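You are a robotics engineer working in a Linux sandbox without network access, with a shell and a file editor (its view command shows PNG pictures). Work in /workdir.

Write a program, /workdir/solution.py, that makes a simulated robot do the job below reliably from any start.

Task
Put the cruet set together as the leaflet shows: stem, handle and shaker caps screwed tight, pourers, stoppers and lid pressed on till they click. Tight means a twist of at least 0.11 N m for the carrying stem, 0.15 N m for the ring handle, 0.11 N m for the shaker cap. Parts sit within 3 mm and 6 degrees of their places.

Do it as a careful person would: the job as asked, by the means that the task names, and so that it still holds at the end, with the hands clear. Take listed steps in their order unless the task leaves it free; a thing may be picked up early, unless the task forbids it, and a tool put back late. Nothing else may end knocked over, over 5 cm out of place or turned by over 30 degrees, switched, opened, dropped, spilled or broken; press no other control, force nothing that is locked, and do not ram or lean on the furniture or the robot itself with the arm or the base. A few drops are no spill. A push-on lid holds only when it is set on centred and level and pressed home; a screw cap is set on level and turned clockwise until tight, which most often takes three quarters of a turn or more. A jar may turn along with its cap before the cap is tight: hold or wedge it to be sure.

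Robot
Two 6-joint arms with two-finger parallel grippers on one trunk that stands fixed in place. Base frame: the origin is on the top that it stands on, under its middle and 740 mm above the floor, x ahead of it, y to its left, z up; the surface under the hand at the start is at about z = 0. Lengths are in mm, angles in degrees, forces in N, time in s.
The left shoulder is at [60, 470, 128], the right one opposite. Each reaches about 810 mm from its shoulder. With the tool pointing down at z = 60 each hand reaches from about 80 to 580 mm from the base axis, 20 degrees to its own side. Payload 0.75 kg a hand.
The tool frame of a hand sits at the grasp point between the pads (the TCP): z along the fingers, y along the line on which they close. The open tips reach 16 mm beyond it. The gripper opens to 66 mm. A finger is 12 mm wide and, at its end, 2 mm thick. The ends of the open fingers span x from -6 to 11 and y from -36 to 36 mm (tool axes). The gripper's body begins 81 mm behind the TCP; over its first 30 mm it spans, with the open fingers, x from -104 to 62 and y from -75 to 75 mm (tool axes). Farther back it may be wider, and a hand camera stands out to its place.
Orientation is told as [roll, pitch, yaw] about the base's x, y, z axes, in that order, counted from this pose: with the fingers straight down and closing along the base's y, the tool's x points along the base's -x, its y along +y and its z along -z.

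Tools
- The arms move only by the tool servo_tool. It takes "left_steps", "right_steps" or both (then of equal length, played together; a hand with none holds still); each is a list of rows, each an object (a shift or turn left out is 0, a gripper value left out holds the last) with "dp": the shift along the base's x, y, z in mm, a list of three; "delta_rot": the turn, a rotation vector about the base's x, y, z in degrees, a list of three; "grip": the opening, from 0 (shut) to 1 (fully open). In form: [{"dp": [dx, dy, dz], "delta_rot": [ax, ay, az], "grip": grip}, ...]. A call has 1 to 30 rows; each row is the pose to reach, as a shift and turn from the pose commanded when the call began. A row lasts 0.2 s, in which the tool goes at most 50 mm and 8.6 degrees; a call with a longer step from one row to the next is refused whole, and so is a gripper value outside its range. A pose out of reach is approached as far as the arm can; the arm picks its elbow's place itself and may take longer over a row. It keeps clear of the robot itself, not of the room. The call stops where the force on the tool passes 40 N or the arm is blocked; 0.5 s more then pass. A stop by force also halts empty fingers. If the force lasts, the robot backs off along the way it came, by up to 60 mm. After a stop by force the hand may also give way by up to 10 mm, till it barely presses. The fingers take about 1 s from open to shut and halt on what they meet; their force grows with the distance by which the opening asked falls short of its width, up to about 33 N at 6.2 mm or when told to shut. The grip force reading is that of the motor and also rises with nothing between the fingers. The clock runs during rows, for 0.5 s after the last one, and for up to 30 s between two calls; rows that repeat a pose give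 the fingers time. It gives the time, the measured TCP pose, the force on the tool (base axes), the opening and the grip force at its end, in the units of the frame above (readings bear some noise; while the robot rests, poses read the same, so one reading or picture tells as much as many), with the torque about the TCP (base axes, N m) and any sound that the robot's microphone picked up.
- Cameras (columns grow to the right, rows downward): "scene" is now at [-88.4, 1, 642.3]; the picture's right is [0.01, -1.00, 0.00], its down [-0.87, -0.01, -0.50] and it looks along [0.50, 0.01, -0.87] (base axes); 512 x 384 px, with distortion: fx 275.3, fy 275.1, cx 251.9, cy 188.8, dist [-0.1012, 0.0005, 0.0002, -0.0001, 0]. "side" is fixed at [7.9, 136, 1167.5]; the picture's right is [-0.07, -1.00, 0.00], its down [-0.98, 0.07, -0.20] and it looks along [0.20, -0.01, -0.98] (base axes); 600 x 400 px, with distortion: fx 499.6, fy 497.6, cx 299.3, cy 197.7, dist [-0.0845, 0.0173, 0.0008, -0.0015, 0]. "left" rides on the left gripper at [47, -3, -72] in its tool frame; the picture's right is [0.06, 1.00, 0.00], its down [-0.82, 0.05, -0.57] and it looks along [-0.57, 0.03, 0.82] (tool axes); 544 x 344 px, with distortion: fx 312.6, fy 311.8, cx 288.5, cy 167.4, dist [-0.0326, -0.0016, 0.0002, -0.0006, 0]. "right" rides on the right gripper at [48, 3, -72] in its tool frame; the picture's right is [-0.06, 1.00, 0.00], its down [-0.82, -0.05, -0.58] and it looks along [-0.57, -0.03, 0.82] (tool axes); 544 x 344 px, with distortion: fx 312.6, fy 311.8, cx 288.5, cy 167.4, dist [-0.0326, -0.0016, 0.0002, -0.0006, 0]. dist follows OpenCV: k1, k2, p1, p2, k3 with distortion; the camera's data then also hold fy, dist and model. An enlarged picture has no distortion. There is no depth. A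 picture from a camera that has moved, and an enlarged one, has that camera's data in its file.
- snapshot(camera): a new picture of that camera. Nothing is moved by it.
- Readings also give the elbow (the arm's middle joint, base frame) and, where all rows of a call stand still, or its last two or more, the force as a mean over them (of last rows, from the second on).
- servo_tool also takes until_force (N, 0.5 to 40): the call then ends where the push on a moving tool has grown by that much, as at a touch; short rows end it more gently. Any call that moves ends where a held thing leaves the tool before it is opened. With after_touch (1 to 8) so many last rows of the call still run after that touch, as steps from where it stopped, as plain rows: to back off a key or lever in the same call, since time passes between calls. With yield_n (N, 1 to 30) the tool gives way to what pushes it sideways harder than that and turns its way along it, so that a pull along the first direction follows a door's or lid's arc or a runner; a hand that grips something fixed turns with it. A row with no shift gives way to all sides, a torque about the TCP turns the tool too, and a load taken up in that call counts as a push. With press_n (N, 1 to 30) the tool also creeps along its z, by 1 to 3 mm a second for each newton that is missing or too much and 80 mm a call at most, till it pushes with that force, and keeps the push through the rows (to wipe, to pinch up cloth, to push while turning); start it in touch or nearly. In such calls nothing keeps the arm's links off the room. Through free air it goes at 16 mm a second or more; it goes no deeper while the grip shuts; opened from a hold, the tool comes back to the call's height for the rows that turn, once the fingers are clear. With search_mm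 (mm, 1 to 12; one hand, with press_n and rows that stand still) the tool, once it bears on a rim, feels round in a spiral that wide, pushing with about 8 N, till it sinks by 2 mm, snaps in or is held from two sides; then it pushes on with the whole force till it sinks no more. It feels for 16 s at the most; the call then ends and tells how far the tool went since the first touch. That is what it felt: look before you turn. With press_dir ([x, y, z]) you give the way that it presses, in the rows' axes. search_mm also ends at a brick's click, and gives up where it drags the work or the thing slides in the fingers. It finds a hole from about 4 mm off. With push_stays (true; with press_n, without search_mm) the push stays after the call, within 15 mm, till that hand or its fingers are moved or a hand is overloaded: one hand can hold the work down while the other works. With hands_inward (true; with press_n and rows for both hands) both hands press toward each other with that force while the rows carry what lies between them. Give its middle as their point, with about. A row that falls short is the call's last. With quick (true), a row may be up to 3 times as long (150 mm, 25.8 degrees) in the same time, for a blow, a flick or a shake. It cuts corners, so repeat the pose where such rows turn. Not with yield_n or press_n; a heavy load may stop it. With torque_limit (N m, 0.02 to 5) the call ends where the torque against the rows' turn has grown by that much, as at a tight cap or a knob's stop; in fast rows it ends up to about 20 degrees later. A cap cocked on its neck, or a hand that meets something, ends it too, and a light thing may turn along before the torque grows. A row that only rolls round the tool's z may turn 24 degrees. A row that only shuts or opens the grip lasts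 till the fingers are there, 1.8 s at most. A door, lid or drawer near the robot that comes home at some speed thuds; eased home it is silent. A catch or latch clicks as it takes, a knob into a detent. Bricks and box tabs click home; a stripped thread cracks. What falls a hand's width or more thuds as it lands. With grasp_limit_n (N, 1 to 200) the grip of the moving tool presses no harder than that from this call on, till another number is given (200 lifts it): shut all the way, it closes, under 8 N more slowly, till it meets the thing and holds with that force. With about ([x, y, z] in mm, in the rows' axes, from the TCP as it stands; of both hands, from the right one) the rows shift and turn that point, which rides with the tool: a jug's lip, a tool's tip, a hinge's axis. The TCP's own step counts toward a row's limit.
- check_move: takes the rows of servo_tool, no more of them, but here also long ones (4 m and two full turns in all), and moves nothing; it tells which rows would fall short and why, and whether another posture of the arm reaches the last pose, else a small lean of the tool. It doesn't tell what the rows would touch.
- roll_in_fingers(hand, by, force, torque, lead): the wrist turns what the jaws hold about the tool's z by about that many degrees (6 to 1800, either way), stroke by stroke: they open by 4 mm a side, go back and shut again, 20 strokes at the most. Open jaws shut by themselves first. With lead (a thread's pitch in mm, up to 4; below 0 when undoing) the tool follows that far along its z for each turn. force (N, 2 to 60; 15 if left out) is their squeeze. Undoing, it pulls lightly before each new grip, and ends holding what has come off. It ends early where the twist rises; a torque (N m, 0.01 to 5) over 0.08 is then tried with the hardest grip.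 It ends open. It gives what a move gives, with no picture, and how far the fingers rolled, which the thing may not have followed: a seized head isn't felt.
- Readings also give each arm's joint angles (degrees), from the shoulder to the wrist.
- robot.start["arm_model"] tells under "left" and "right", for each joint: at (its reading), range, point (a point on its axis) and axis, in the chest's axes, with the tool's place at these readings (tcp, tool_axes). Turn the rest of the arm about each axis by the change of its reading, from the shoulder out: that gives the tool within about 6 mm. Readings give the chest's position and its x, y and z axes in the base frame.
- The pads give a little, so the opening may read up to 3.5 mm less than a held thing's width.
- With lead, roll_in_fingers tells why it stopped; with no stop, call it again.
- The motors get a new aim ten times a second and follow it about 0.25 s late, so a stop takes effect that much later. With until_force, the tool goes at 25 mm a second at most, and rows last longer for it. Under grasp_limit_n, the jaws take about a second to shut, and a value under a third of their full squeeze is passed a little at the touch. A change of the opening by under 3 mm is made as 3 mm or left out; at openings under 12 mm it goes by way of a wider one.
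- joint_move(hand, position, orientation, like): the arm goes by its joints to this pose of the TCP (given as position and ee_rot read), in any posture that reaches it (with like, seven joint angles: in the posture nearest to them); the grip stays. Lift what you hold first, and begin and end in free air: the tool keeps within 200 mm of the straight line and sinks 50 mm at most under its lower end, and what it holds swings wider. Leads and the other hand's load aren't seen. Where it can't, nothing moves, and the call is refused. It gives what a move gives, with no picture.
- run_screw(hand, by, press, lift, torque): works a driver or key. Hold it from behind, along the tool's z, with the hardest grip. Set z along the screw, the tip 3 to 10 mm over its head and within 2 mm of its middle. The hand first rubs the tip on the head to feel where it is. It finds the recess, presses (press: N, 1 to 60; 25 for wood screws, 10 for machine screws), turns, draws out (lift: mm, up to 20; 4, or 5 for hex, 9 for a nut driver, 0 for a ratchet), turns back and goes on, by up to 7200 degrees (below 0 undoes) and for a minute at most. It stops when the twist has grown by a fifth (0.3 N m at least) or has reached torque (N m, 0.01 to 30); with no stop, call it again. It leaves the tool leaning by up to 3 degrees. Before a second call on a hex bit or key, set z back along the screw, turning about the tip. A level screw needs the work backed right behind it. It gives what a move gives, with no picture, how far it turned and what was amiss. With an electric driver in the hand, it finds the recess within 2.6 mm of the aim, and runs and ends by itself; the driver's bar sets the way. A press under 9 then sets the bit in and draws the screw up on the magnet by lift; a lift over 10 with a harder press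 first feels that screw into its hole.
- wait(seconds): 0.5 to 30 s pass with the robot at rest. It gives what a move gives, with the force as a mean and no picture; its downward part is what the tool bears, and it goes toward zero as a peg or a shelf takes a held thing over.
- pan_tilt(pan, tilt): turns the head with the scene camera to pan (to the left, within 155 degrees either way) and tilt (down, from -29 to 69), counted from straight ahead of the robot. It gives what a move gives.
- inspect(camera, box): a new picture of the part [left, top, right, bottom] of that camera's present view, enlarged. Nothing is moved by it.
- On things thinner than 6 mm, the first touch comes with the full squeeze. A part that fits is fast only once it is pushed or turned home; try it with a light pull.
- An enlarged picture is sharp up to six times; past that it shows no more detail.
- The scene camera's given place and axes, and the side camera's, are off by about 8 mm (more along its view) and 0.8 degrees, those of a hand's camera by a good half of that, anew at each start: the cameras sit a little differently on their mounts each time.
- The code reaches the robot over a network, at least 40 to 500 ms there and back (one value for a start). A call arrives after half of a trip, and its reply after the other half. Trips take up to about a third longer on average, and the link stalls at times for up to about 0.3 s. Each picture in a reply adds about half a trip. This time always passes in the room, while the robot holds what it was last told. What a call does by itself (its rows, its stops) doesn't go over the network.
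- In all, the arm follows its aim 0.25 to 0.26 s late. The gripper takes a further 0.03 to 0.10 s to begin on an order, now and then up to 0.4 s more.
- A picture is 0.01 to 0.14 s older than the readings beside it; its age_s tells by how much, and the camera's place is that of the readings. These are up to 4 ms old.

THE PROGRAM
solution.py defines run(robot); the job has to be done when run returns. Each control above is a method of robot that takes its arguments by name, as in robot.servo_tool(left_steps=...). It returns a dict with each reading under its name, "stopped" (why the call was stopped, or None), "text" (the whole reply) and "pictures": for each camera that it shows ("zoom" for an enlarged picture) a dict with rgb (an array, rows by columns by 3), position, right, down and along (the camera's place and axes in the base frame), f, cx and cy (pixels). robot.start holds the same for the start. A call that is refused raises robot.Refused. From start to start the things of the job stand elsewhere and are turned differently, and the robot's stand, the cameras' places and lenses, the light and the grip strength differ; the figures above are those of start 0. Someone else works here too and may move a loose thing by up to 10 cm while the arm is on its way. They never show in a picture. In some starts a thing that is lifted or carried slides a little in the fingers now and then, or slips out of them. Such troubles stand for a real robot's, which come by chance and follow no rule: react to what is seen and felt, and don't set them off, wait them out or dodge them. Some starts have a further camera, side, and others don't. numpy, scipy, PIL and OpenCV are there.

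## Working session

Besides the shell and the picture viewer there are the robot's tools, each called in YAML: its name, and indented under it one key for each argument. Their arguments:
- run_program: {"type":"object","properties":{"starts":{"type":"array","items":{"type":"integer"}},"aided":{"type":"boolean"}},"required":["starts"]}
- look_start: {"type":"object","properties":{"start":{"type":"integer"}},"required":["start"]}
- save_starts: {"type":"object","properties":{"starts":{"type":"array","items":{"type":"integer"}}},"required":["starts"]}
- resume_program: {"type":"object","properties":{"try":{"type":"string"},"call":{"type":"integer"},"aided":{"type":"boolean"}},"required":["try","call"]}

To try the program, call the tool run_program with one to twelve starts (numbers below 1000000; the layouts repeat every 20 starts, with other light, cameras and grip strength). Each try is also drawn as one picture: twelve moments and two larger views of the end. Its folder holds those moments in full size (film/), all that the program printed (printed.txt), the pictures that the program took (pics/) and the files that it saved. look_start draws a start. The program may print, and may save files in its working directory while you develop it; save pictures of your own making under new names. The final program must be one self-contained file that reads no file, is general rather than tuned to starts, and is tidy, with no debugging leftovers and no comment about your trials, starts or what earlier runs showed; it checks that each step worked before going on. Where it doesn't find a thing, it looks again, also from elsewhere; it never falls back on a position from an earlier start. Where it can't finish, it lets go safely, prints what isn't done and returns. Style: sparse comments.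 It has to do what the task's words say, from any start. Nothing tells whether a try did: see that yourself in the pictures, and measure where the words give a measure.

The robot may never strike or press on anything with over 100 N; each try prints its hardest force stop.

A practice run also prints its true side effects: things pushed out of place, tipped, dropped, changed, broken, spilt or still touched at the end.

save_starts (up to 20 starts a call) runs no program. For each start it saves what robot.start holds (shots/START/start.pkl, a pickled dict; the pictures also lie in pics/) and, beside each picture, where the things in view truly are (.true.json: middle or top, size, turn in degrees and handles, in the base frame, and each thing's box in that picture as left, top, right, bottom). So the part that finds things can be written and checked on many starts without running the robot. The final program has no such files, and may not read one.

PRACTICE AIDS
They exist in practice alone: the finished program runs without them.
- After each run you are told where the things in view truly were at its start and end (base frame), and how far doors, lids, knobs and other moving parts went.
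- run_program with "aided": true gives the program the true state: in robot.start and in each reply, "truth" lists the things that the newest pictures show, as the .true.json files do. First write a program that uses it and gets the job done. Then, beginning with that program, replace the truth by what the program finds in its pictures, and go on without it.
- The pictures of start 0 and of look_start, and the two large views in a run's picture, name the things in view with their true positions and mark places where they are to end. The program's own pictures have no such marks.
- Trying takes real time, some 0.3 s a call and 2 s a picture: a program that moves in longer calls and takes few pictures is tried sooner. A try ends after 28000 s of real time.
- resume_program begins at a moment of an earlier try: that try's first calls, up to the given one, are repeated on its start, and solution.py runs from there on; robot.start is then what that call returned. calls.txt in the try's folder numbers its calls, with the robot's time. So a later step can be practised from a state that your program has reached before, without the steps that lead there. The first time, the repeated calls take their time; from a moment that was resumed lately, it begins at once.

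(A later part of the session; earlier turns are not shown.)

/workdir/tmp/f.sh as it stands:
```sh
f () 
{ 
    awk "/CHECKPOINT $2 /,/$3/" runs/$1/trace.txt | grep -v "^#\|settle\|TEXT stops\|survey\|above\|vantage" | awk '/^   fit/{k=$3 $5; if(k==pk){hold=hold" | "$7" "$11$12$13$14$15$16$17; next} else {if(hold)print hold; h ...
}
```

```bash
cd /workdir && cat src/model.py src/see.py
```

```text
# ---------------------------------------------------------------- the things

BLOCK_TOP, POCKET_FLOOR, TRAY_FLOOR, TRAY_RIM = 35.0, 13.0, 4.0, 17.0
BLOCK_HALF, TRAY_HALF = np.array([105.0, 75.0]), np.array([135.0, 105.0])
SEATS = {'oil cruet': (-63.0, 36.0), 'vinegar cruet': (63.0, 36.0), 'stem': (0.0, 36.0),
         'salt shaker': (-66.0, -33.0), 'pepper shaker': (66.0, -33.0), 'pot': (0.0, -33.0)}
POCKETS = [lambda step: circle(28.3, BLOCK_TOP, step, SEATS['oil cruet']),
           lambda step: circle(25.3, BLOCK_TOP, step, SEATS['vinegar cruet']),
           lambda step: circle(16.7, BLOCK_TOP, step, SEATS['pot']),
           lambda step: rectangle(17.8, 17.8, BLOCK_TOP, step, SEATS['salt shaker']),
           lambda step: rectangle(17.8, 17.8, BLOCK_TOP, step, SEATS['pepper shaker'])]


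class Kind:
    """A kind of thing, standing on its own origin.

    bulk: sections as (radius, bottom, top); hold: height and width of the grip;
    period: after how many degrees it looks the same again, 0 if it is round;
    core: points inside the part that has its colour, by default inside the widest section.
    """

    def __init__(self, shapes, bulk, hold=(0, 0), period=0, core=None):
        self.shapes, self.bulk, self.period = shapes, bulk, period
        self.grip_height, self.width = hold
        self.height, self.radius = bulk[-1][2], max(b[0] for b in bulk)
        corner = 1.35 if period == 90 else 1.0
        self.points = np.concatenate([circle(r * corner, z, 8.0)[0] for r, low, high in bulk
                                      for z in np.linspace(low, high, 2 + int((high - low) / 20))])
        self.core = filling(*max(bulk)) if core is None else core


def box_points(low, high, step):
    axes = [np.linspace(a, b, 2 + int((b - a) / step)) for a, b in zip(low, high)]
    pts = np.array(list(itertools.product(*axes)))
    return pts[np.any((pts == low) | (pts == high), axis=1)]


def filling(r, low, high):
    return np.concatenate([circle(0.8 * r, z, r)[0] for z in np.linspace(low + 2, high - 2, 4)])


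def sheet(half_x, half_y, z):
    return np.array([(x * half_x, y * half_y, z) for x in np.linspace(-1, 1, 7) for y in np.linspace(-1, 1, 5)])


def bottle(r, shoulder_z, neck, neck_z, bore, height, label, grip):
    rise = neck_z - shoulder_z
    curve = [(r + (neck - r) * k, shoulder_z + rise * t, 0)
             for t, k in ((0, 0), (0.24, 0.05), (0.55, 0.55), (0.77, 0.88), (1, 1))]
    shape = Lathe([(r - 1.5, 0, 0), (r, 1.5, 0), *curve, (neck, height - 1, 0), (neck - 1, height, 1)],
                  rings=[(bore, height), *((r + 0.1, z) for z in label)])
    bulk = [(r + 0.3, 0, shoulder_z + 10), (0.72 * r, shoulder_z + 10, neck_z - 8), (neck + 0.3, neck_z - 8, height)]
    return Kind([shape], bulk, hold=(grip, 2 * r))


def pourer(cork, spout):
    shape = Lathe([(cork - 1.1, 0, 0), (cork, 1.1, 0), (cork, 12.1, 0), (13.45, 12.1, 1), (13.45, 22.9, 0),
                   (13.2, 23.1, 1), (spout, 23.1, 0), (spout, 36.3, 1), (spout - 1, 37.3, 1)])
    return Kind([shape], [(cork, 0, 12.1), (13.4, 12.1, 23.1), (spout, 23.1, 37.3)], hold=(18, 26.8))


def stopper(bore):
    return Kind([Lathe([(8, 0, 1), (8, 18.3, 0), (6, 21.6, 1)], rings=[(bore, 0)])], [(8, 0, 21.6)], hold=(12, 16))


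OIL = bottle(27.45, 59.3, 12.4, 92.4, 9.05, 105, (44, 59.3), 42)
VINEGAR = bottle(24.45, 49.2, 10.9, 79.5, 7.6, 92, (31, 47.1), 38)
POURERS = OIL_POURER, VINEGAR_POURER = pourer(8.1, 4.0), pourer(6.6, 3.25)
STOPPERS = OIL_STOPPER, VINEGAR_STOPPER = stopper(4.4), stopper(3.7)
SHAKER = Kind([Slab(16.9, 16.9, 2, 0, 50), Lathe([(12.1, 50, 1), (12.1, 60, 0), (11, 62, 1)], rings=[(8.85, 62)])],
              [(17, 0, 50), (12.2, 50, 62)], hold=(43, 33.8), period=90)
POT = Kind([Lathe([(16, 0, 0), (16, 70, 1)], rings=[(12.8, 70)])], [(16.2, 0, 70)], hold=(57, 32))
STEM = Kind([Lathe([(11, 0, 0), (11, 14, 0), (8, 18.5, 0), (8, 119.5, 0), (7.4, 120.1, 1), (2.9, 120.1, 0),
                    (2.9, 129.4, 0), (2.3, 130, 1)])], [(11, 0, 16), (8, 16, 130)], hold=(52, 16),
            core=filling(6, 0, 120))
CAP = Kind([Lathe([(15, 0, 0), (15, 12, 0), (13, 14.6, 1)])], [(15.1, 0, 14.6)], hold=(8.5, 30))
LID = Kind([Lathe([(12.5, 0, 0), (12.5, 8, 0), (17, 8, 1), (17, 17.3, 0), (16.5, 18.5, 0), (15.3, 19, 0)])],
           [(12.5, 0, 8), (17, 8, 19)], hold=(14, 34))
RING = Kind([Lathe([(9, 0, 0), (9, 13, 0), (5, 15, 0), (5, 17, 0)]), Hoop(19, 3.5, 37)],
            [(9, 0, 14), (23, 14, 60)], hold=(8.5, 18), period=180,
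            core=circle(19, 0, 8)[0][:, [0, 2, 1]] + 37 * Z)
HOOP = Kind(RING.shapes, RING.bulk, hold=(37, 45), period=180)
CUP = Kind([Lathe([(10.3, 0, 0), (10.3, 13, 1)], rings=[(6.8, 13)])], [(10.3, 0, 13)])
BLOCK = Kind([Slab(*BLOCK_HALF, 8, 0, BLOCK_TOP, POCKETS), Lathe([(2.9, BLOCK_TOP, 0), (2.9, 46, 1)], at=SEATS['stem'])],
             [(105, 0, BLOCK_TOP)], period=360, core=sheet(97, 67, BLOCK_TOP))
TRAY = Kind([Slab(*TRAY_HALF, 12, TRAY_RIM - 1, TRAY_RIM)], [(135, 0, TRAY_RIM)], period=180, core=sheet(122, 92, 10))
PEGS = [(0, 0, 0), *itertools.product((-90, 90), (-61, 61), (0,))]
VESSELS, TIPPY = (OIL, VINEGAR, SHAKER, POT), (*POURERS, *STOPPERS)
BLOCK.points = box_points([*-BLOCK_HALF, 0], [*BLOCK_HALF, BLOCK_TOP], 40)
FIXTURES = [(0, 0, 0, 0, 0, 58, 30), (-20, 0, 0, 20, 0, 32, 700),
            *((*shoulder(hand)[:2], 0, 0, 0, r, top) for hand in SIDE for r, top in ((115, 25), (98, 190)))]


def pinch(kind, in_hand):
    """Height and width of the grip on a thing that lies so in the hand: across it, or from end to end."""
    return (kind.height / 2, kind.height) if abs(in_hand[1, 2]) > 0.7 else (kind.grip_height, kind.width)


class Thing:
    """A thing on the table. Once it sits on a base, place is its pose in the base's frame."""

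    def __init__(self, name, kind, tint):
        self.name, self.kind, self.tint = name, kind, tint
        self.pose = self.base = self.place = self.seat = None
        self.turned, self.snapped, self.held_before, self.done = 0.0, False, False, False
        self.not_at, self.idle, self.twists = [], [], []

    @property
    def middle(self):
        return apply(self.pose, self.kind.height / 2 * Z)

    def prisms(self):
        """Its bulk as upright prisms: middle x, y, heading, half length, half width, rounding, top."""
        T = self.pose
        if self.kind is BLOCK:
            stud = apply(T, [*SEATS['stem'], 46])
            return [(*T[:2, 3], bearing(T[:, 0]), 97, 67, 8, T[2, 3] + BLOCK_TOP), (*stud[:2], 0, 0, 0, 3, stud[2])]
        if self.kind is TRAY:
            out = [(*T[:2, 3], bearing(T[:, 0]), *TRAY_HALF, 0, TRAY_FLOOR - 3), (*T[:2, 3], 0, 0, 0, 1, TRAY_FLOOR + 5)]
            for s, across in itertools.product((-1, 1), np.eye(2)):
                edge = apply(T, np.r_[s * (TRAY_HALF - 2) * across, 0])
                out.append((*edge[:2], bearing(T[:, 0]), *TRAY_HALF * (1 - across), 2, TRAY_RIM))
            return out
        out = []
        for i, (r, low, high) in enumerate(self.kind.bulk):
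            c = apply(T, (low + high) / 2 * Z)
            if stance(T) == 1:
                out.append((*c[:2], bearing(T[:, 2]), (high - low) / 2, r, 0, c[2] + r))
            else:
                half = r - 2 if self.kind.period == 90 and i == 0 else 0
                out.append((*c[:2], bearing(T[:, 0]), half, half, r - half, c[2] + (high - low) / 2))
        return out


# ---------------------------------------------------------------- the hand

TIP = 16.4
FINGER = np.array([(TIP, -1.5, 8.5, 1.7), (-10, -11, 13.5, 14), (-50, -26, 24, 30), (-81, -30, 30, 30)])
HOUSINGS = [((-32, -75, -115), (32, 75, -80)), ((35, -14, -95), (62, 14, -58)),
            ((-104, -45, -150), (-30, 45, -81)), ((-35, -35, -235), (35, 35, -115))]


def finger_points(width, levels=(TIP, 13, 9, 4, -2, -9, -17, -26, -36, -47, -58, -70)):
    out = []
    for z in levels:
        back, front, thick = (np.interp(-z, -FINGER[:, 0], FINGER[:, k]) for k in (1, 2, 3))
        out += [(x, s * (width / 2 + y), z) for s in (-1, 1) for y in (0, thick)
                for x in np.linspace(back, front, 3 if z > -20 else 5)]
    return np.array(out)


HOUSING = np.concatenate([box_points(low, high, step) for (low, high), step in zip(HOUSINGS, (13, 11, 15, 24))])


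class Fingers:
    """The edges of the fingertips that a hand's camera sees, in the tool's frame."""

    def __init__(self, width):
        self.half = width / 2 - 0.12

    def inside(self, p, margin):
        return np.zeros(p.shape[:-1], bool)

    def contour(self, eye, step):
        path = np.array([(-14.4, 3.6, -19.6), (-1.5, 0, TIP), (8.5, 0, TIP), (8.5, 1.7, TIP), (13.4, 13.8, -9.6)])
        path = path + self.half * Y
        return join([line(a * (1, s, 1), b * (1, s, 1), step) for s in (-1, 1) for a, b in zip(path, path[1:])])


# ---------------------------------------------------------------- finding things

GONE, SEEN, SURE = 0.2, 0.36, 0.62  # shares of a thing's outline that are found
TINTS = {  # hue and its tolerance, range of saturation, range of brightness; the most telling first
    'green': (102, 32, (0.42, 2), (0.1, 2)), 'red': (0, 17, (0.42, 2), (0.12, 2)),
    'blue': (222, 35, (0.13, 2), (0.1, 2)), 'black': (0, 360, (-1, 2), (-1, 0.4)),
    'wood': (33, 13, (0.33, 2), (0.15, 2)), 'steel': (0, 360, (-1, 0.3), (0.2, 0.88)),
    'grey': (0, 360, (-1, 0.2), (0.25, 0.8)), 'white': (0, 360, (-1, 0.17), (0.62, 9)),
    'pale': (0, 360, (-1, 0.3), (0.2, 9))}


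def panorama(robot):
    """The work space as one picture, pieced together from enlargements of the head camera's view."""
    lens = robot.start['pictures']['scene']
    size = np.array(lens['rgb'].shape[1::-1])
    tiles = []
    for left, top in itertools.product((0.07, 0.333, 0.596), (0.17, 0.45)):
        box = np.r_[left, top, left + 1 / 3, top + 1 / 3] * np.r_[size, size]
        tiles.append(robot.inspect(camera='scene', box=[int(b) for b in box])['pictures']['zoom'])
    return stitch(tiles)


def stitch(tiles, f=800.0):
    size = np.array(tiles[0]['rgb'].shape[1::-1])
    corners = np.array([(c - [t['cx'], t['cy']]) * f / t['f'] for t in tiles for c in (0 * size, size)])
    centre, whole = -corners.min(0), tuple(np.ptp(corners, axis=0).astype(int))
    ramps = [np.minimum(np.arange(n), np.arange(n)[::-1]).astype(np.float32) for n in size[::-1]]
    weight = np.minimum.outer(*ramps)[..., None] ** 2
    total = 0
    for t in tiles:
        k = f / t['f']
        M = np.column_stack([k * np.eye(2), centre - 0.5 - k * (np.array([t['cx'], t['cy']]) - 0.5)])
        total = total + cv2.warpAffine(np.dstack([t['rgb'] * weight, weight]), M, whole)
    rgb = (total[..., :3] / np.maximum(total[..., 3:], 1e-3)).astype(np.uint8)
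    view = View({'rgb': rgb, 'f': f, 'cx': centre[0], 'cy': centre[1]}, camera_frame(tiles[0]))
    view.covered = cv2.dilate((total[..., 3] < 1).astype(np.uint8), np.ones((5, 5), np.uint8))
    return view


def stances(kind, toppled):
    """The ways a thing may rest on a level, as frames whose middle is over the origin."""
    out = [standing([0, 0, 0], yaw) for yaw in np.arange(0, kind.period or 1, np.clip(500 / kind.radius, 8, 20))]
    for yaw in np.arange(0, 360, np.clip(1000 / kind.height, 8, 20)) if toppled else ():
        rest, slope = (6.5, 6) if kind is RING else (kind.radius, 0)
        R = turn(yaw * Z) @ turn((90 + slope) * Y) @ turn(90 * Z)
        out.append(frame(rest * Z - R[:, 2] * kind.height / 2, R))
    return out + [frame(kind.height * Z, DOWN)] * (toppled and kind in (CAP, LID))


def rested(kind, T):
    """A fitted pose without the tilt and roll that only stand for its errors."""
    if abs(T[2, 2]) > 0.97:
        R = turn(bearing(T[:, 0]) * Z) @ turn(90 * stance(T) * X)
        return frame(apply(T, kind.grip_height * Z) - kind.grip_height * R[:, 2], R)
    level = unit(np.cross(Z, T[:3, 2]))
    return frame(T[:3, 3], np.column_stack([level, np.cross(T[:3, 2], level), T[:3, 2]]))


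def screens(thing, T, things):
    """The shapes that may hide parts of a thing at a pose."""
    return [(t.kind.shapes, t.pose) for t in things if t is not thing and t.kind is not TRAY
            and np.linalg.norm(t.middle[:2] - T[:2, 3]) < 110 + thing.kind.radius + 20 * (t.kind is BLOCK)]


def best_fit(view, kind, guesses, screen, search):
    """The best fit from several guesses, each a pose with its prior; a poor one is tried again from all around."""
    tries = [(refine([view], kind.shapes, T, prior, screen, search), T, prior) for T, prior in guesses]
    if len(tries) > 1: log('   options', [(round(o[0].share, 2), round(bearing(o[1][:, 2])) if abs(o[1][2, 2]) < .9 else round(o[1][2, 2])) for o in sorted(tries, key=lambda o: -o[0].share)[:6]])  # dev
    fit, T, prior = max(tries, key=lambda t: t[0].share)
    around = np.r_[[0 * Z], view.camera[:3, :3].T, -view.camera[:3, :3].T]
    for k, step in enumerate((2.5, 2, 4, 1.5)):
        starts = [shifted(fit.pose if k else T, step * d) for d in around if fit.share < SURE]
        fit = max([fit] + [refine([view], kind.shapes, T, prior, screen, 1.0, U) for U in starts], key=lambda f: f.share)
    return refine([view], kind.shapes, T, prior, screen, start=fit.pose)


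def ground(spots, things):
    """The height of the level under each spot."""
    z = np.zeros(len(spots))
    for t in things:
        if t.kind in (TRAY, BLOCK):
            half, level = (TRAY_HALF, TRAY_FLOOR) if t.kind is TRAY else (BLOCK_HALF, BLOCK_TOP)
            z[np.all(np.abs((spots[:, :2] - t.pose[:2, 3]) @ t.pose[:2, :2]) < half, axis=1)] = level
    return z


class Finder:
    """Searches a view for things by their colours and outlines, among the things known so far."""

    def __init__(self, view):
        self.view, self.known = view, []
        self.tensors, self.masks = {}, {}
        self.open = 1 - view.covered.astype(np.float32)
        pixels = view.smooth[::4, ::4][view.covered[::4, ::4] == 0]
        order = np.argsort(pixels.sum(1))
        white = pixels[order[int(0.9 * len(order)):int(0.97 * len(order))]].mean(0)
        self.hsv = cv2.cvtColor(view.smooth / np.maximum(white, 0.8 * white.max()), cv2.COLOR_RGB2HSV)

    def accept(self, thing):
        """Takes a thing as known, so that its colour and its edges are not claimed again."""
        self.known.append(thing)
        view, kind = self.view, thing.kind
        width = view.f / np.linalg.norm(thing.middle - view.camera[:3, 3])
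        for uv in view.edges(kind.shapes, thing.pose, spacing=2)[1]:
            cv2.circle(self.open, uv.astype(int).tolist(), int(3 * width + 0.5), 0, -1)
        for r, low, high in kind.bulk if kind not in (BLOCK, TRAY, RING) else ():
            uv = view.project(apply(thing.pose, np.r_[circle(r, low, 3)[0], circle(r, high, 3)[0]]))
            cv2.fillConvexPoly(self.open, cv2.convexHull(np.clip(uv, -9000, 9000).astype(np.int32)), 0)

    def mask(self, tint):
        if tint not in self.masks:
            hue, tolerance, *ranges = TINTS[tint]
            inside = [(tolerance - np.abs(wrap(self.hsv[..., 0] - hue))) / 10]
            for k, (low, high) in enumerate(ranges, 1):
                inside += [(self.hsv[..., k] - low) / 0.1, (high - self.hsv[..., k]) / 0.1]
            self.masks[tint] = np.clip(np.min(inside, axis=0) + 0.5, 0, 1).astype(np.float32)
        return self.masks[tint]

    def tensor(self, blur):
        """How strongly each pixel lies on an edge, by direction."""
        blur = 1.5 ** round(np.log(max(blur, 1.0)) / np.log(1.5))
        if blur not in self.tensors:
            smooth = cv2.GaussianBlur(self.view.smooth, (0, 0), 0.5 * blur)
            gx, gy = (cv2.Sobel(smooth, cv2.CV_32F, *d) / 8 * blur ** 0.5 for d in ((1, 0), (0, 1)))
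            tensor = np.dstack([(gx * gx).sum(2), 2 * (gx * gy).sum(2), (gy * gy).sum(2)])
            tensor = cv2.GaussianBlur(tensor * (self.view.covered == 0)[..., None], (0, 0), 0.7 * blur)
            self.tensors[blur] = tensor / (tensor[..., :1] + tensor[..., 2:] + 14)
        return self.tensors[blur] * self.open[..., None]

    def spots(self, thing, low, high, step):
        """The places between two corners where a thing could rest."""
        spots = np.stack(np.meshgrid(*(np.arange(a, b, step) for a, b in zip(low, high))), -1).reshape(-1, 2)
        spots = np.column_stack([spots, ground(spots, self.known)])
        room = Room(FIXTURES + [p for t in self.known if t.kind is not CUP for p in t.prisms()[2 * (t.kind is TRAY):]
                                if t.kind is not BLOCK])
        gaps = np.concatenate([room.gaps(part) for part in np.array_split(spots, 1 + len(spots) // 2000)])
        keep = gaps > min(0.6 * thing.kind.radius, 9)
        for spot in thing.not_at:
            keep &= np.linalg.norm(spots[:, :2] - spot[:2], axis=1) > 15
        if thing.kind in (BLOCK, TRAY) or thing.tint == 'wood':
            keep &= spots[:, 2] < (1 if thing.kind in (BLOCK, TRAY) else BLOCK_TOP)
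        return spots[keep]

    def candidates(self, thing, poses, low, high):
        """The poses, best first, at which a thing's outline and colour roughly suit the picture."""
        view, kind = self.view, thing.kind
        step = float(np.clip(kind.radius / 12, 2.5, 9))
        distance = np.linalg.norm(np.r_[(low + high) / 2, 0] - view.camera[:3, 3])
        size = step * view.f / distance
        tensor, mask = self.tensor(0.5 * size), self.mask(thing.tint) * self.open
        spots = self.spots(thing, low, high, step)
        uv = view.project(spots + apply(poses[0], kind.core)[:, 2].mean() * Z).astype(int)
        spots, uv = spots[view.clear(uv)], uv[view.clear(uv)]
        spots = spots[cv2.blur(mask, (int(20 * size),) * 2)[uv[:, 1], uv[:, 0]] > 0.04]
        cells = np.floor((spots[:, :2] - low) / (0.2 * distance + 6 * step)) @ [1, 1000]
        found = []
        for cell, T in itertools.product(np.unique(cells), poses):
            places = spots[cells == cell]
            colour = view.sample(view.project(places[:, None] + apply(T, kind.core)), mask).mean(1)
            places, colour = places[colour > 0.3], colour[colour > 0.3]
            P = []
            if len(places):
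                P, _, normal = view.edges(kind.shapes, shifted(T, places[np.argmax(colour)]), spacing=1.5 * size)
            if len(P) < 8:
                continue
            every = len(P) // 60 + 1
            P, (nx, ny) = P[::every], normal[::every].T
            t = view.sample(view.project(places[:, None] + apply(T, P)), tensor)
            across = np.maximum((t * np.column_stack([nx * nx, nx * ny, ny * ny])).sum(2), 0)
            score = (across ** 2 / (t[..., 0] + t[..., 2] + 1e-3)).mean(1) + 0.3 * colour
            for _ in range(2):
                k = np.argmax(score)
                found.append((score[k], shifted(T, places[k])))
                score = np.where(np.linalg.norm(places - places[k], axis=1) < 3 * step, -1, score)
        return [T for score, T in sorted(found, key=lambda f: -f[0]) if score > 0]

    def judge(self, thing, T, search=0.0, among=None):
        """Fits a thing from a rough pose; the fit's share then counts the colour too."""
        view, kind, others = self.view, thing.kind, screens(thing, T, among or self.known)
        fallen = stance(T) > 0 and kind not in TIPPY
        if kind in (BLOCK, TRAY):
            prior = belief(12, [1, 1, 8])
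            for _ in range(2):
                T = view.on_table(refine([view], kind.shapes, T, prior, others, 14).pose)
        else:
            leeway = 4 if fallen else 1
            prior = belief([4, 4, leeway], [0.4 * leeway, 0.4 * leeway, 8], pivot=T[:3, 2] * kind.height / 2)
        fit = refine([view], kind.shapes, T, prior, others, search)
        core = apply(fit.pose, kind.core)
        uv = view.project(core)
        seen = view.clear(uv)
        for shapes, U in others:
            seen &= ~hidden(shapes, apply(inv(U), core), apply(inv(U), view.camera[:3, 3]), 0)
        colour = (view.sample(uv, self.mask(thing.tint)) * seen).sum() / max(seen.sum(), 0.5 * len(seen))
        uv = view.edges(kind.shapes, fit.pose, others)[1]
        unclaimed = view.sample(uv, self.open).mean() if len(uv) else 0.0
        likely = 1.0 if not fallen else 0.8 if thing.held_before else 0.6
        fit.share *= min(1.0, colour + 0.35) * min(1.0, unclaimed + 0.35) * likely
        return fit

    def locate(self, thing, poses, low, high, tries=8):
        """The best fit of a thing between two corners."""
        best, tried = Fit(None, 0.0, 0), []
        for T in self.candidates(thing, poses, np.array(low), np.array(high)):
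            if len(tried) < tries and not any(np.abs(pose_gap(T, U) / [8, 8, 8, 25, 25, 25]).max() < 1 for U in tried):
                tried.append(T)
                best = max(best, self.judge(thing, T), key=lambda f: f.share)
        return best
```

```bash
cd /workdir && cat src/plan.py src/arm.py
```

```text
# ---------------------------------------------------------------- planning

class Room:
    """What stands in the way, as upright prisms."""

    def __init__(self, prisms):
        self.prisms = np.array(prisms, float).reshape(-1, 7)

    def gaps(self, points):
        """How far each point is from the nearest prism, up to 30."""
        p = self.prisms
        if len(points):
            low, high = points.min(0), points.max(0)
            reach = np.hypot(p[:, 3], p[:, 4]) + p[:, 5] + 30
            aside = np.abs(p[:, :2] - np.clip(p[:, :2], low[:2], high[:2])).max(1)
            p = p[(p[:, 6] > low[2] - 30) & (aside < reach)]
        c, s = np.cos(np.radians(p[:, 2])), np.sin(np.radians(p[:, 2]))
        dx, dy = points[:, :1] - p[:, 0], points[:, 1:2] - p[:, 1]
        u, v = np.abs(dx * c + dy * s) - p[:, 3], np.abs(dy * c - dx * s) - p[:, 4]
        flat = np.sqrt(np.maximum(u, 0) ** 2 + np.maximum(v, 0) ** 2) + np.minimum(np.maximum(u, v), 0) - p[:, 5]
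        up = points[:, 2:] - p[:, 6]
        apart = np.sqrt(np.maximum(flat, 0) ** 2 + np.maximum(up, 0) ** 2) + np.minimum(np.maximum(flat, up), 0)
        return apart.min(1, initial=30.0)

    def clearance(self, points):
        return float(self.gaps(points).min())


def body_clearance(room, hand, T):
    """Clearance of the gripper's body, the wrist and the forearm."""
    elbow, wrist, _ = links(hand, ik(hand, T))
    forearm = wrist + np.outer(np.linspace(0, 0.7, 6), elbow - wrist)
    return min(room.clearance(apply(T, HOUSING)), room.clearance(padded(forearm - 25 * Z, 30)))


def route(room, arm, goal):
    """A free path of joint angles from where the arm stands to a tool frame; open vessels are kept upright."""
    hand, start, parts = arm.hand, arm.pose, arm.outer_points

    def clearance(T):
        return min(room.clearance(apply(T, parts)), body_clearance(room, hand, T))

    def tilt(T):
        return angle((T @ arm.in_hand)[:3, 2], Z) if arm.load and arm.load.kind in VESSELS else 0

    ends, most_tilt = [(T[:3, 3], clearance(T) - 2) for T in (start, goal)], max(45, tilt(start) + 5, tilt(goal) + 5)

    def free(a, b, margin):
        if min(outreach(q) for q in np.linspace(a, b, 7)[1:]) < min(90, outreach(first), outreach(last)) - 5:
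            return False
        for T in between(hand, a, b, 15.0, 7.0)[::-1]:
            need = min(margin, *(c + 0.2 * np.linalg.norm(T[:3, 3] - p) for p, c in ends))
            if tilt(T) > most_tilt or clearance(T) < need:
                return False
        return True

    first, last = ik(hand, start), ik(hand, goal)
    for rise in (None, 0, 35, 70, 110):
        vias = [] if rise is None else [shifted(T, (max(start[2, 3], goal[2, 3]) + rise - T[2, 3]) * Z) for T in (start, goal)]
        path = [first, *(np.clip(ik(hand, T), *JOINT_RANGE) for T in vias), last]
        if all(free(a, b, 22.0) for a, b in zip(path, path[1:])):
            return path
    path = explore(first, last, lambda a, b: free(a, b, 20.0)) or explore(first, last, lambda a, b: free(a, b, 12.0))
    if not path:
        raise Setback(f'the {hand} arm finds no free way')
    return path


def explore(first, last, free, tries=700):
    """Grows random trees of postures from both ends till they meet; returns the shortened path, if any."""
    chance, weight = np.random.default_rng(), np.array([3, 3, 2, 1, 1, 0.7])
    low = np.maximum(np.minimum(first, last) - [25, 40, 10, 35, 25, 35], JOINT_RANGE[0])
    high = np.minimum(np.maximum(first, last) + [25, 10, 50, 35, 25, 35], JOINT_RANGE[1])
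    trees = [[[first]], [[last]]]

    def grow(tree, q):
        branch = min(tree, key=lambda b: np.linalg.norm((b[-1] - q) * weight))
        for step in np.linspace(branch[-1], q, 2 + int(np.linalg.norm((branch[-1] - q) * weight) / 25))[1:]:
            if not free(branch[-1], step):
                return branch, False
            branch = branch + [step]
            tree.append(branch)
        return branch, True

    for k in range(tries):
        one, _ = grow(trees[k % 2], chance.uniform(low, high))
        other, met = grow(trees[1 - k % 2], one[-1])
        if met:
            rest, path = (other + one[::-1]) if k % 2 else (one + other[::-1]), [first]
            while len(rest) > 1:
                rest = rest[next((i for i in range(len(rest) - 1, 1, -1) if free(rest[0], rest[i])), 1):]
                path.append(rest[0])
            return path
    return None


PAD, NAIL = np.array([1.5, 0.0, TIP - 4]), np.array([3.5, 0.0, TIP])
PLAY = 4.5


def grasp(kind, spin, lean, roll=0):
    """The tool in a thing's own frame, with the pads at its grip."""
    R = turn(spin * Z) @ turn(lean * Y) @ turn(roll * Z) @ DOWN
    return frame(pinch(kind, R.T)[0] * Z - R @ PAD, R)


def grip_leans(kind, start, goal):
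    """The leans and rolls of the tool, each after its cost, in which a thing may go from one pose to another.

    A lean below zero brings the camera low, where it sees the seat badly.
    """
    best = {(0, 0): [(0, 0)], (1, 0): [(0, 68), (10, -58)], (1, 1): [(0, 90), (0, -90)], (2, 1): [(0, 135), (0, -135)]}
    out = [(cost + (more / (12 if -40 < lean + more < 0 else 15)) ** 2, lean + more, 0)
           for cost, lean in best.get((stance(start), stance(goal)), ()) for more in range(-35, 45, 5)]
    out = [option for option in out if fits_in_hand(kind, option[1])]
    return sorted(out + [(3, 90, 90), (3, -90, 90)] * (stance(start) == stance(goal) == 1 and kind.height < 45))


def grip_spins(kind, pose):
    """The ways round its own axis that a thing can be gripped, each with its cost.

    On a round thing that lies, the jaws may bank to keep clear of a neighbour.
    """
    if stance(pose) != 1:
        return [(spin, 0.0) for spin in range(0, 360, kind.period or 15)]
    level = bearing(pose[:3, :3].T @ np.cross(Z, pose[:3, 2]))
    return [(level + side + bank, (bank / 12) ** 2) for side in (-90, 90)
            for bank in ((0,) if kind.period else (0, -9, 9, -17, 17, -25, 25))]


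def seating(in_hand, goal, like, step=1):
    """The tool frame near the given one that brings a held thing to a goal, turned by a multiple of step."""
    spin = bearing((inv(goal) @ like @ in_hand)[:, 0])
    return goal @ standing([0, 0, 0], step * round(spin / step)) @ inv(in_hand)


def way_out(kind, pose, T):
    """The shift that takes open fingers clear of a thing: upward, or backward if the tool lies low."""
    way = unit(Z - T[:3, 1] * T[2, 1]) if T[2, 2] < -0.7 else -T[:3, 2]
    return way * (((apply(pose, kind.points) - apply(T, PAD)) @ way).max() + 20)


def awkwardness(room, hand, T, opening, *shifts):
    """The cost of working at a tool frame and of reaching it by the given shifts."""
    cost = 0.7 * strain(hand, T) + 0.5 * max(strain(hand, shifted(T, d)) for d in shifts)
    body = body_clearance(room, hand, T) if cost < 60 else 0
    if body < 5:
        return np.inf
    fingers = room.clearance(apply(T, finger_points(opening)))
    return cost + (max(0, 7 - fingers) / 2) ** 2 + 3 * max(0, 2 - fingers) ** 2 + (max(0, 22 - body) / 5) ** 2


def lookout(room, arm, target, roll, lean, distance):
    """A tool frame, near the one asked for, from which the hand's camera sees a target; else None."""
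    ahead, options = bearing(target - shoulder(arm.hand)), []
    for other, extra in itertools.product(range(-40, 50, 5), (0, 40, 80)):
        T = frame_of([0, 0, 0, ahead + roll, 0, other])
        T = shifted(T, target - apply(T, arm.mount[:3, 3] + (distance + extra) * unit([-0.36, 0, 0.93])))
        cost = strain(arm.hand, T) + ((other - lean) / 12) ** 2 + extra / 30
        if (cost < 40 and T[2, 3] > 130 and body_clearance(room, arm.hand, T) > 29
                and room.clearance(apply(T, finger_points(66)) - 25 * Z) > 29):
            options.append((cost, T))
    return cheapest(options)[1] if options else None


def doubt(view, thing, point, others):
    """By how many mm a fit to a view leaves the place of a point on a thing uncertain."""
    P, _, normal = view.edges(thing.kind.shapes, thing.pose, others)
    if len(P) < 20:
        return 9.0
    J = (pixel_rates(view, thing.pose @ frame(point), P - point) * normal[..., None]).sum(1)
    information = belief([6, 6, 2], [0.6, 0.6, 8]) + J.T @ J * min(0.2, 12 / len(P))
    return float(np.sqrt(np.trace(np.linalg.inv(information)[:2, :2])))


def vantage(room, arm, seat, hover, things):
    """The given tool frame, or one beside it from which a seat is seen better past the held part."""
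    base, options = seat.base, []
    others = screens(base, base.pose, [t for t in things if t is not arm.load])
    for shift in [0 * Z] + [turn(a * Z) @ [d, 0, 8] for d in (20, 40, 60) for a in range(0, 360, 45)]:
        T = shifted(hover, shift)
        gap = min(min(room.clearance(apply(U, arm.outer_points)), body_clearance(room, arm.hand, U))
                  for U in (T, shifted(hover, shift / 3), shifted(hover, shift / 1.5)))
        if gap > 10 or not options:
            view = arm.view_from(T, arm.robot.start['pictures'][arm.hand])
            error = doubt(view, base, seat.place[:3, 3], others + [(arm.load.kind.shapes, T @ arm.in_hand)])
            options.append((error ** 2 + (np.linalg.norm(shift) / 110) ** 2 + 0.3 * shift.any() + strain(arm.hand, T) / 12, T, error))
    log('   vantage', round(options[0][2], 2), round(cheapest(options)[2], 2), (cheapest(options)[1] - hover)[:3, 3])
    return cheapest(options)[1]


def cheapest(options):
    return min(options, key=lambda option: option[0])


def fits_in_hand(kind, lean):
    """Whether a thing gripped at this lean stays clear of the gripper's body."""
    points = apply(inv(grasp(kind, 0, lean)), kind.points)
    return not any(np.all((points > np.array(low) - 6) & (points < np.array(high) + 6), axis=1).any()
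                   for low, high in HOUSINGS)


# ---------------------------------------------------------------- cameras and arms

class Setback(Exception):
    """A step did not work out and has to be begun again."""


def enlarge(robot, name, camera, points):
    """A picture of the part of a camera's view that holds the given points."""
    lens = robot.start['pictures'][name]
    size = np.array(lens['rgb'].shape[1::-1], float)
    c = apply(inv(camera), points)
    xy = np.clip(c[:, :2] / np.maximum(c[:, 2:], 10), -1.1, 1.1)
    uv = xy * (1 + lens['dist'][0] * (xy ** 2).sum(1, keepdims=True)) * lens['f'] + [lens['cx'], lens['cy']]
    low, high = np.clip(uv.min(0), 0, size), np.clip(uv.max(0), 0, size)
    half = size / 2 * np.clip(max((high - low) / size), 0.35, 1)
    centre = np.clip((low + high) / 2, half, size - half)
    box = np.clip(np.round(np.r_[centre - half, centre + half]), 0, np.r_[size, size])
    return robot.inspect(camera=name, box=[int(b) for b in box])['pictures']['zoom']


def padded(points, margin):
    return np.concatenate([points + s * margin * axis for s in (-1, 1) for axis in (X, Y)])


def between(hand, a, b, stride, swing):
    """Tool frames along the line from one set of joint angles (left out) to another, in steps no longer than given."""
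    rough = [fk(hand, q) for q in np.linspace(a, b, 6)]
    gaps = np.array([pose_gap(T, U) for T, U in zip(rough, rough[1:])]).reshape(-1, 2, 3)
    n = int(5 * (np.linalg.norm(gaps, axis=2) / [stride, swing]).max()) + 1
    return [fk(hand, q) for q in np.linspace(a, b, n + 1)[1:]]


class Arm:
    """One arm. Its poses are true ones: the readings, corrected by the calibrated joint offsets.

    The joints sag under the arm's weight and lag in friction, and the commanded pose, aim, allows for both:
    drive tells from -1 to 1 which way each joint is being moved, and trim is the sag learnt on the spot.
    """

    GIVE = np.array([0.3, 0.18, 0.18, 0.5, 0.5, 0.5])  # degrees for each N m

    def __init__(self, robot, hand):
        self.robot, self.hand = robot, hand
        self.offsets, self.drive, self.trim = np.zeros((3, 6))
        self.load = self.in_hand = None
        self.heard = set()
        self.note({**robot.start, 'text': ''})
        self.aim, self.adrift = self.aim_for(self.pose), True
        self.nominal = self.mount = inv(self.read) @ camera_frame(robot.start['pictures'][hand])

    def note(self, reply):
        self.reply, self.read = reply, read_pose(reply, self.hand)
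        self.width, self.joints = reply[self.hand + '_width'], ik(self.hand, self.read)
        self.heard.update(sound for sound in ('snap', 'click', 'crack') if sound in reply['text'])
        if self.load:
            self.load.pose = self.pose @ self.in_hand

    @property
    def pose(self):
        return fk(self.hand, ik(self.hand, self.read) + self.offsets)

    def aim_for(self, T, force=0.0):
        """The next command on a path: it brings the tool to a frame, where it bears down with a force."""
        q, reach = ik(self.hand, T), np.linalg.norm(span(self.hand, T)[:2])
        levers = np.array([(fk(self.hand, q + 0.01 * e) - fk(self.hand, q))[2, 3] for e in np.eye(6)]) if force else 0
        q = q - self.offsets - self.GIVE * force * levers / np.radians(0.01) / 1000
        self.drive, self.joints = np.clip(self.drive + (q - self.joints) / 0.04, -1, 1), q
        sag, lag = [0, 0.0023 * reach, 0.57, 0, 0, 0], [0.23, 0.0012 * reach, 0.35, 0.11, 0.06, 0.25]
        return fk(self.hand, q - self.trim - sag + self.drive * lag)

    def anchor(self):
        """Sets the command anew in free air, since a stop leaves it unknown."""
        if self.adrift:
            aim = self.aim_for(self.pose)
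            rot = Rotation.from_matrix(aim[:3, :3] @ DOWN).as_euler('xyz', degrees=True)
            try:
                self.note(self.robot.joint_move(hand=self.hand, position=aim[:3, 3].tolist(), orientation=rot.tolist(),
                                                like=list(self.reply[self.hand + '_joint angles'])))
                self.aim, self.adrift = aim, False
            except self.robot.Refused:
                pass

    def send(self, rows, **options):
        self.note(self.robot.servo_tool(**{self.hand + '_steps': rows}, **options))
        short = 'out of reach' in self.reply['text']
        if self.reply['stopped'] or short:
            self.aim, self.adrift = self.read, True
        if self.load and self.width < self.load.kind.width - 7:
            lost, self.load = self.load, None
            lost.pose = None
            raise Setback(f'the {lost.name} has slipped out of the fingers')
        if short:
            raise Setback(f'the {self.hand} arm has fallen short')
        return self.reply['stopped']

    def command(self, aims, **options):
        """Runs through commanded frames; tells why it stopped early, if it did."""
        path = [self.aim]
        for T in aims:
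            last, gap = path[-1], pose_gap(T, path[-1])
            n = int(max(np.linalg.norm(gap[:3]) / 45, np.linalg.norm(gap[3:]) / 8.2)) + 1
            path += [step_pose(last, gap * k / n) for k in range(1, n + 1)]
        for part in np.array_split(path[1:], 1 + (len(path) - 2) // 30):
            gaps = [pose_gap(T, self.aim).tolist() for T in part]
            self.aim = part[-1]
            if self.send([{'dp': g[:3], 'delta_rot': g[3:]} for g in gaps], **options):
                return self.reply['stopped']
        return None

    def play(self, poses, **options):
        return self.command([self.aim_for(T) for T in poses], **options)

    def follow(self, postures):
        """Moves through free air along a path of joint angles, starting and ending gently."""
        path, self.trim = [fk(self.hand, postures[0])], np.zeros(6)
        path += [T for a, b in zip(postures, postures[1:]) for T in between(self.hand, a, b, 38.0, 7.5)]
        first, last = (step_pose(T, pose_gap(U, T) / 2) for T, U in (path[:2], path[-2:]))
        if self.play([first, *path[1:-1], last, path[-1], path[-1]]):
            raise Setback(f'the {self.hand} arm was stopped on its way')

    def glide(self, a, b, stride=4.0):
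        """Moves straight from one tool frame to a nearby one."""
        gap = pose_gap(b, a)
        n = int(max(np.linalg.norm(gap[:3]) / stride, np.linalg.norm(gap[3:]) / 6)) + 1
        if self.play([step_pose(a, gap * min(k, n) / n) for k in range(1, n + 2)]):
            raise Setback(f'the {self.hand} hand was stopped')

    def settle(self, T, point, gaps=(), way=Z, within=0.7):
        """Brings a point of the tool to where it lies at T, by way of halts at gaps before it; returns the miss."""
        here = self.pose
        for k, gap in enumerate((*gaps, 0, 0, 0, 0)):
            goal = shifted(T, gap * way)
            self.glide(here, goal, stride=4 + gap / 4 + np.linalg.norm((goal - here)[:3, 3]) / 8)
            here, miss = goal, apply(self.pose, point) - apply(goal, point)
            log('   settle', k, gap, miss)
            near = np.linalg.norm(miss * [1, 1, 0.5]) < within * (1 + 0.25 * (k - len(gaps)))
            if not gap and (near or (k and miss @ way > 4)):
                break
            error = wrap(ik(self.hand, self.pose) - ik(self.hand, goal))
            self.trim = np.clip(self.trim + (0.5 if k else 0.85) * error, -1.2, 1.2)
        return miss

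    @property
    def twist(self):
        """The torque against a clockwise turn, with the wrist's own friction in it."""
        return -self.read[:3, 2] @ self.reply[self.hand + '_torque']

    def open_to(self, width):
        if abs(width - self.width) > 2:
            self.send([{'grip': float(np.clip(width / 66.0, 0, 1))}], grasp_limit_n=200)

    def shut(self):
        self.send([{'grip': 0.0}] * 3, grasp_limit_n=200)

    def view_from(self, tool, picture, masked=True):
        """The view that a picture gives with the tool at a frame, but for what the fingers cover."""
        view, pts = View(picture, tool @ self.mount), finger_points(self.width, (TIP, -10, -50))
        for finger in (pts[pts[:, 1] >= 0], pts[pts[:, 1] <= 0]) if masked else ():
            uv = np.clip(view.project(apply(tool, finger)), -9000, 9000)
            cv2.fillConvexPoly(view.covered, cv2.convexHull(uv.astype(np.int32)), 1)
        view.covered = cv2.dilate(view.covered, np.ones((2 * int(view.f / 150) + 1,) * 2, np.uint8))
        return view

    def view(self, points, masked=True):
        picture = enlarge(self.robot, self.hand, self.pose @ self.mount, points)
        self.read = camera_frame(picture) @ inv(self.nominal)
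        return self.view_from(self.pose, picture, masked)

    @property
    def outer_points(self):
        """Points on the fingers and on what they hold, in the tool's frame."""
        fingers = finger_points(self.width)
        return np.r_[fingers, apply(self.in_hand, self.load.kind.points)] if self.load else fingers

    def find_mount(self):
        """Finds where the camera really sits from the fingers in its picture."""
        for width in (40, 30, 52):
            self.open_to(width)
            tool = self.pose
            view = self.view(apply(tool, padded(finger_points(self.width, (TIP, -15)), 6)), masked=False)
            view.camera = self.nominal
            starts = [frame(d * self.nominal[:3, 2]) for d in range(-24, 25, 4)]
            fit = max((refine([view], [Fingers(self.width)], np.eye(4), belief(8, 0.5), search=14, start=T)
                       for T in starts), key=lambda f: f.share)
            if fit.share > 0.8:
                self.mount = inv(fit.pose) @ self.nominal
                return
        raise Setback(f'the {self.hand} camera does not show its fingers')
```

```bash
cd /workdir && . tmp/f.sh; echo == 267; f 028_start267 vinegar_pourer "ZZZ" 190 | sed -n '/DROP/,$p' | grep -v "^   fit" | head -24; echo == 278; f 028_start278 vinegar_pourer "ZZZ" 190 | sed -n '/DROP/,$p' | grep -v "^   fit" | head -14; echo == 271;  f 028_start271 oil_cruet "ZZZ" 190 | sed -n '/DROP/,$p' | grep -v "^   fit" | head -12
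```

```text
== 267
DROP vinegar pourer 3 [ 322.4 -362.9   98.2]
SETBACK the vinegar pourer has slipped out of the fingers
   seek vinegar pourer 0.48 (array([ 332.9, -338.3,   17.4]), array([ 0.8, -0.6,  0. ])) <vinegar pourer 347,-354 z-2-40 y137 t58 err [ 0.2  3.7 -1.6]>
   seek vinegar pourer 0.48 (array([ 332.9, -338.3,   17.4]), array([ 0.8, -0.6,  0. ])) <vinegar pourer 347,-354 z-2-40 y137 t58 err [ 0.2  3.7 -1.6]>
SURVEY call 329 t 534.8 cpu 3.0 unknown [] off []
CHOOSE vinegar pourer right 3.6 3.6 63 [ 349.9 -352.7   29.1  139.9    0.   -27. ]  False
   options [(0.08, 0), (0.08, 40), (0.07, 60), (0.07, 140), (0.07, -160), (0.06, -80)]
SETBACK the vinegar pourer is not where it was seen
   seek vinegar pourer 0.58 (array([ 289.4, -295. ,   17.6]), array([ 0.9, -0.5, -0. ])) <vinegar pourer 298,-303 z-6-44 y108 t58 err [ 7.3 -1.7 -1.4]>
   seek vinegar pourer 0.58 (array([ 289.4, -295. ,   17.6]), array([ 0.9, -0.5, -0. ])) <vinegar pourer 298,-303 z-6-44 y108 t58 err [ 7.3 -1.7 -1.4]>
SURVEY call 340 t 557.0 cpu 2.9 unknown [] off [('vinegar pourer', '<vinegar pourer 298,-303 z-6-44 y108 t58 err [ 7.3 -1.7 -1.4]>')]
CHOOSE vinegar pourer right 4.0 4.0 68 [ 307.6 -306.    29.6  148.9    0.   -22. ]  False
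   options [(0.29, 140), (0.29, -20), (0.29, 180), (0.28, 0), (0.26, -40), (0.25, 160)]
SETBACK the vinegar pourer is not where it was seen
   seek vinegar pourer 0.4 (array([ 292.7, -312.2,   17.5]), array([0.2, 1. , 0. ])) <vinegar pourer 298,-303 z-6-44 y108 t58 err [-1.8  9.1 -1.5]>
   seek vinegar pourer 0.4 (array([ 292.7, -312.2,   17.5]), array([0.2, 1. , 0. ])) <vinegar pourer 298,-303 z-6-44 y108 t58 err [-1.8  9.1 -1.5]>
SURVEY call 350 t 578.0 cpu 2.9 unknown ['vinegar pourer'] off []
   seek vinegar pourer 0.0 False 
   seek vinegar pourer 0.0 False 
   seek vinegar pourer 0.39 (array([ 308.1, -291.9,   17.4]), array([-0.8, -0.6,  0. ])) <vinegar pourer 298,-303 z-6-44 y108 t58 err [-4.4 -0.6 -1.6]>
   seek vinegar pourer 0.39 (array([ 308.1, -291.9,   17.4]), array([-0.8, -0.6,  0. ])) <vinegar pourer 298,-303 z-6-44 y108 t58 err [-4.4 -0.6 -1.6]>
   seek vinegar pourer 0.0 False 
   seek vinegar pourer 0.0 False 
   seek vinegar pourer 0.14 (array([330.4, -97.9,  93. ]), array([0., 0., 1.])) <vinegar pourer 298,-303 z-6-44 y108 t58 err [ 32.4 205.1  92.6]>
== 278
DROP vinegar pourer 3 [ 335.9 -314.4   98.5]
SETBACK the vinegar pourer has slipped out of the fingers
   seek vinegar pourer 0.58 (array([ 283.4, -184.5,    4. ]), array([ 0., -0.,  1.])) <vinegar pourer 281,-192 z-7-44 y-31 t58 err [2.4 7.5 3.7]>
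   seek lid 0.76 (array([ 217.1, -205.6,    3.9]), array([-0., -0.,  1.])) <lid 214,-211 z4-23 y-128 t0 err [ 3.1  5.4 -0.6]>
   seek vinegar pourer 0.58 (array([ 283.4, -184.5,    4. ]), array([ 0., -0.,  1.])) <vinegar pourer 281,-192 z-7-44 y-31 t58 err [2.4 7.5 3.7]>
SURVEY call 324 t 593.8 cpu 3.0 unknown [] off [('block', '<block 295,-16 z0-46 y-9 t0 err [1.8 6.6 0. ]>'), ('stem', '<stem 301,20 z35-165 y-173 t0 err [1.3 6.2 0. ]>'), ('oil cruet', '<oil
CHOOSE vinegar pourer right 2.7 2.7 10 [ 283.6 -185.1   34.5  105.     0.   -10. ]  False
   options [(0.33, 180), (0.25, 120), (0.25, -60), (0.24, 1), (0.24, 1), (0.23, 0)]
SETBACK the vinegar pourer is not where it was seen
   seek vinegar pourer 0.57 (array([ 283.3, -184.5,    4. ]), array([0., 0., 1.])) <vinegar pourer 281,-192 z-7-44 y-31 t58 err [2.3 7.5 3.7]>
   seek vinegar pourer 0.57 (array([ 283.3, -184.5,    4. ]), array([0., 0., 1.])) <vinegar pourer 281,-192 z-7-44 y-31 t58 err [2.3 7.5 3.7]>
SURVEY call 335 t 616.1 cpu 3.3 unknown [] off [('block', '<block 295,-16 z0-46 y-9 t0 err [1.8 6.6 0. ]>'), ('stem', '<stem 301,20 z35-165 y-173 t0 err [1.3 6.1 0. ]>'), ('oil cruet', '<oil
CHOOSE vinegar pourer right 2.8 2.8 15 [ 283.3 -179.8   33.6   90.     0.    15. ]  False
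   options [(0.27, 1), (0.27, 1), (0.26, 100), (0.24, 80), (0.22, -80), (0.22, 20)]
== 271
DROP oil cruet 4 [347.8 153.5  44.8]
SETBACK the oil cruet has slipped out of the fingers
   seek oil cruet 0.34 (array([355.1, 160.8,   4. ]), array([0., 0., 1.])) <oil cruet 349,162 z1-123 y-18 t17 err [ 6.1 -1.2 -5.5]>
   seek oil cruet 0.37 (array([337.6, 139.7,  31.9]), array([ 0.8,  0.6, -0. ])) <oil cruet 349,162 z1-123 y-18 t17 err [ 29.6  10.5 -30.6]>
SURVEY call 202 t 342.0 cpu 3.2 unknown ['oil cruet'] off []
   seek oil cruet 0.0 False 
   seek oil cruet 0.0 False 
   seek oil cruet 0.0 False 
   seek oil cruet 0.0 False 
   seek oil cruet 0.34 (array([353.8, 162.5,   4. ]), array([-0., -0.,  1.])) <oil cruet 349,162 z1-123 y-18 t17 err [ 4.7  0.5 -5.5]>
   seek oil cruet 0.34 (array([353.8, 162.5,   4. ]), array([-0., -0.,  1.])) <oil cruet 349,162 z1-123 y-18 t17 err [ 4.7  0.5 -5.5]>
   seek oil cruet 0.08 (array([298.9, -12. ,  21.9]), array([-0.,  0.,  1.])) <oil cruet 349,162 z1-123 y-18 t17 err [ -50.2 -174.    12.4]>
```

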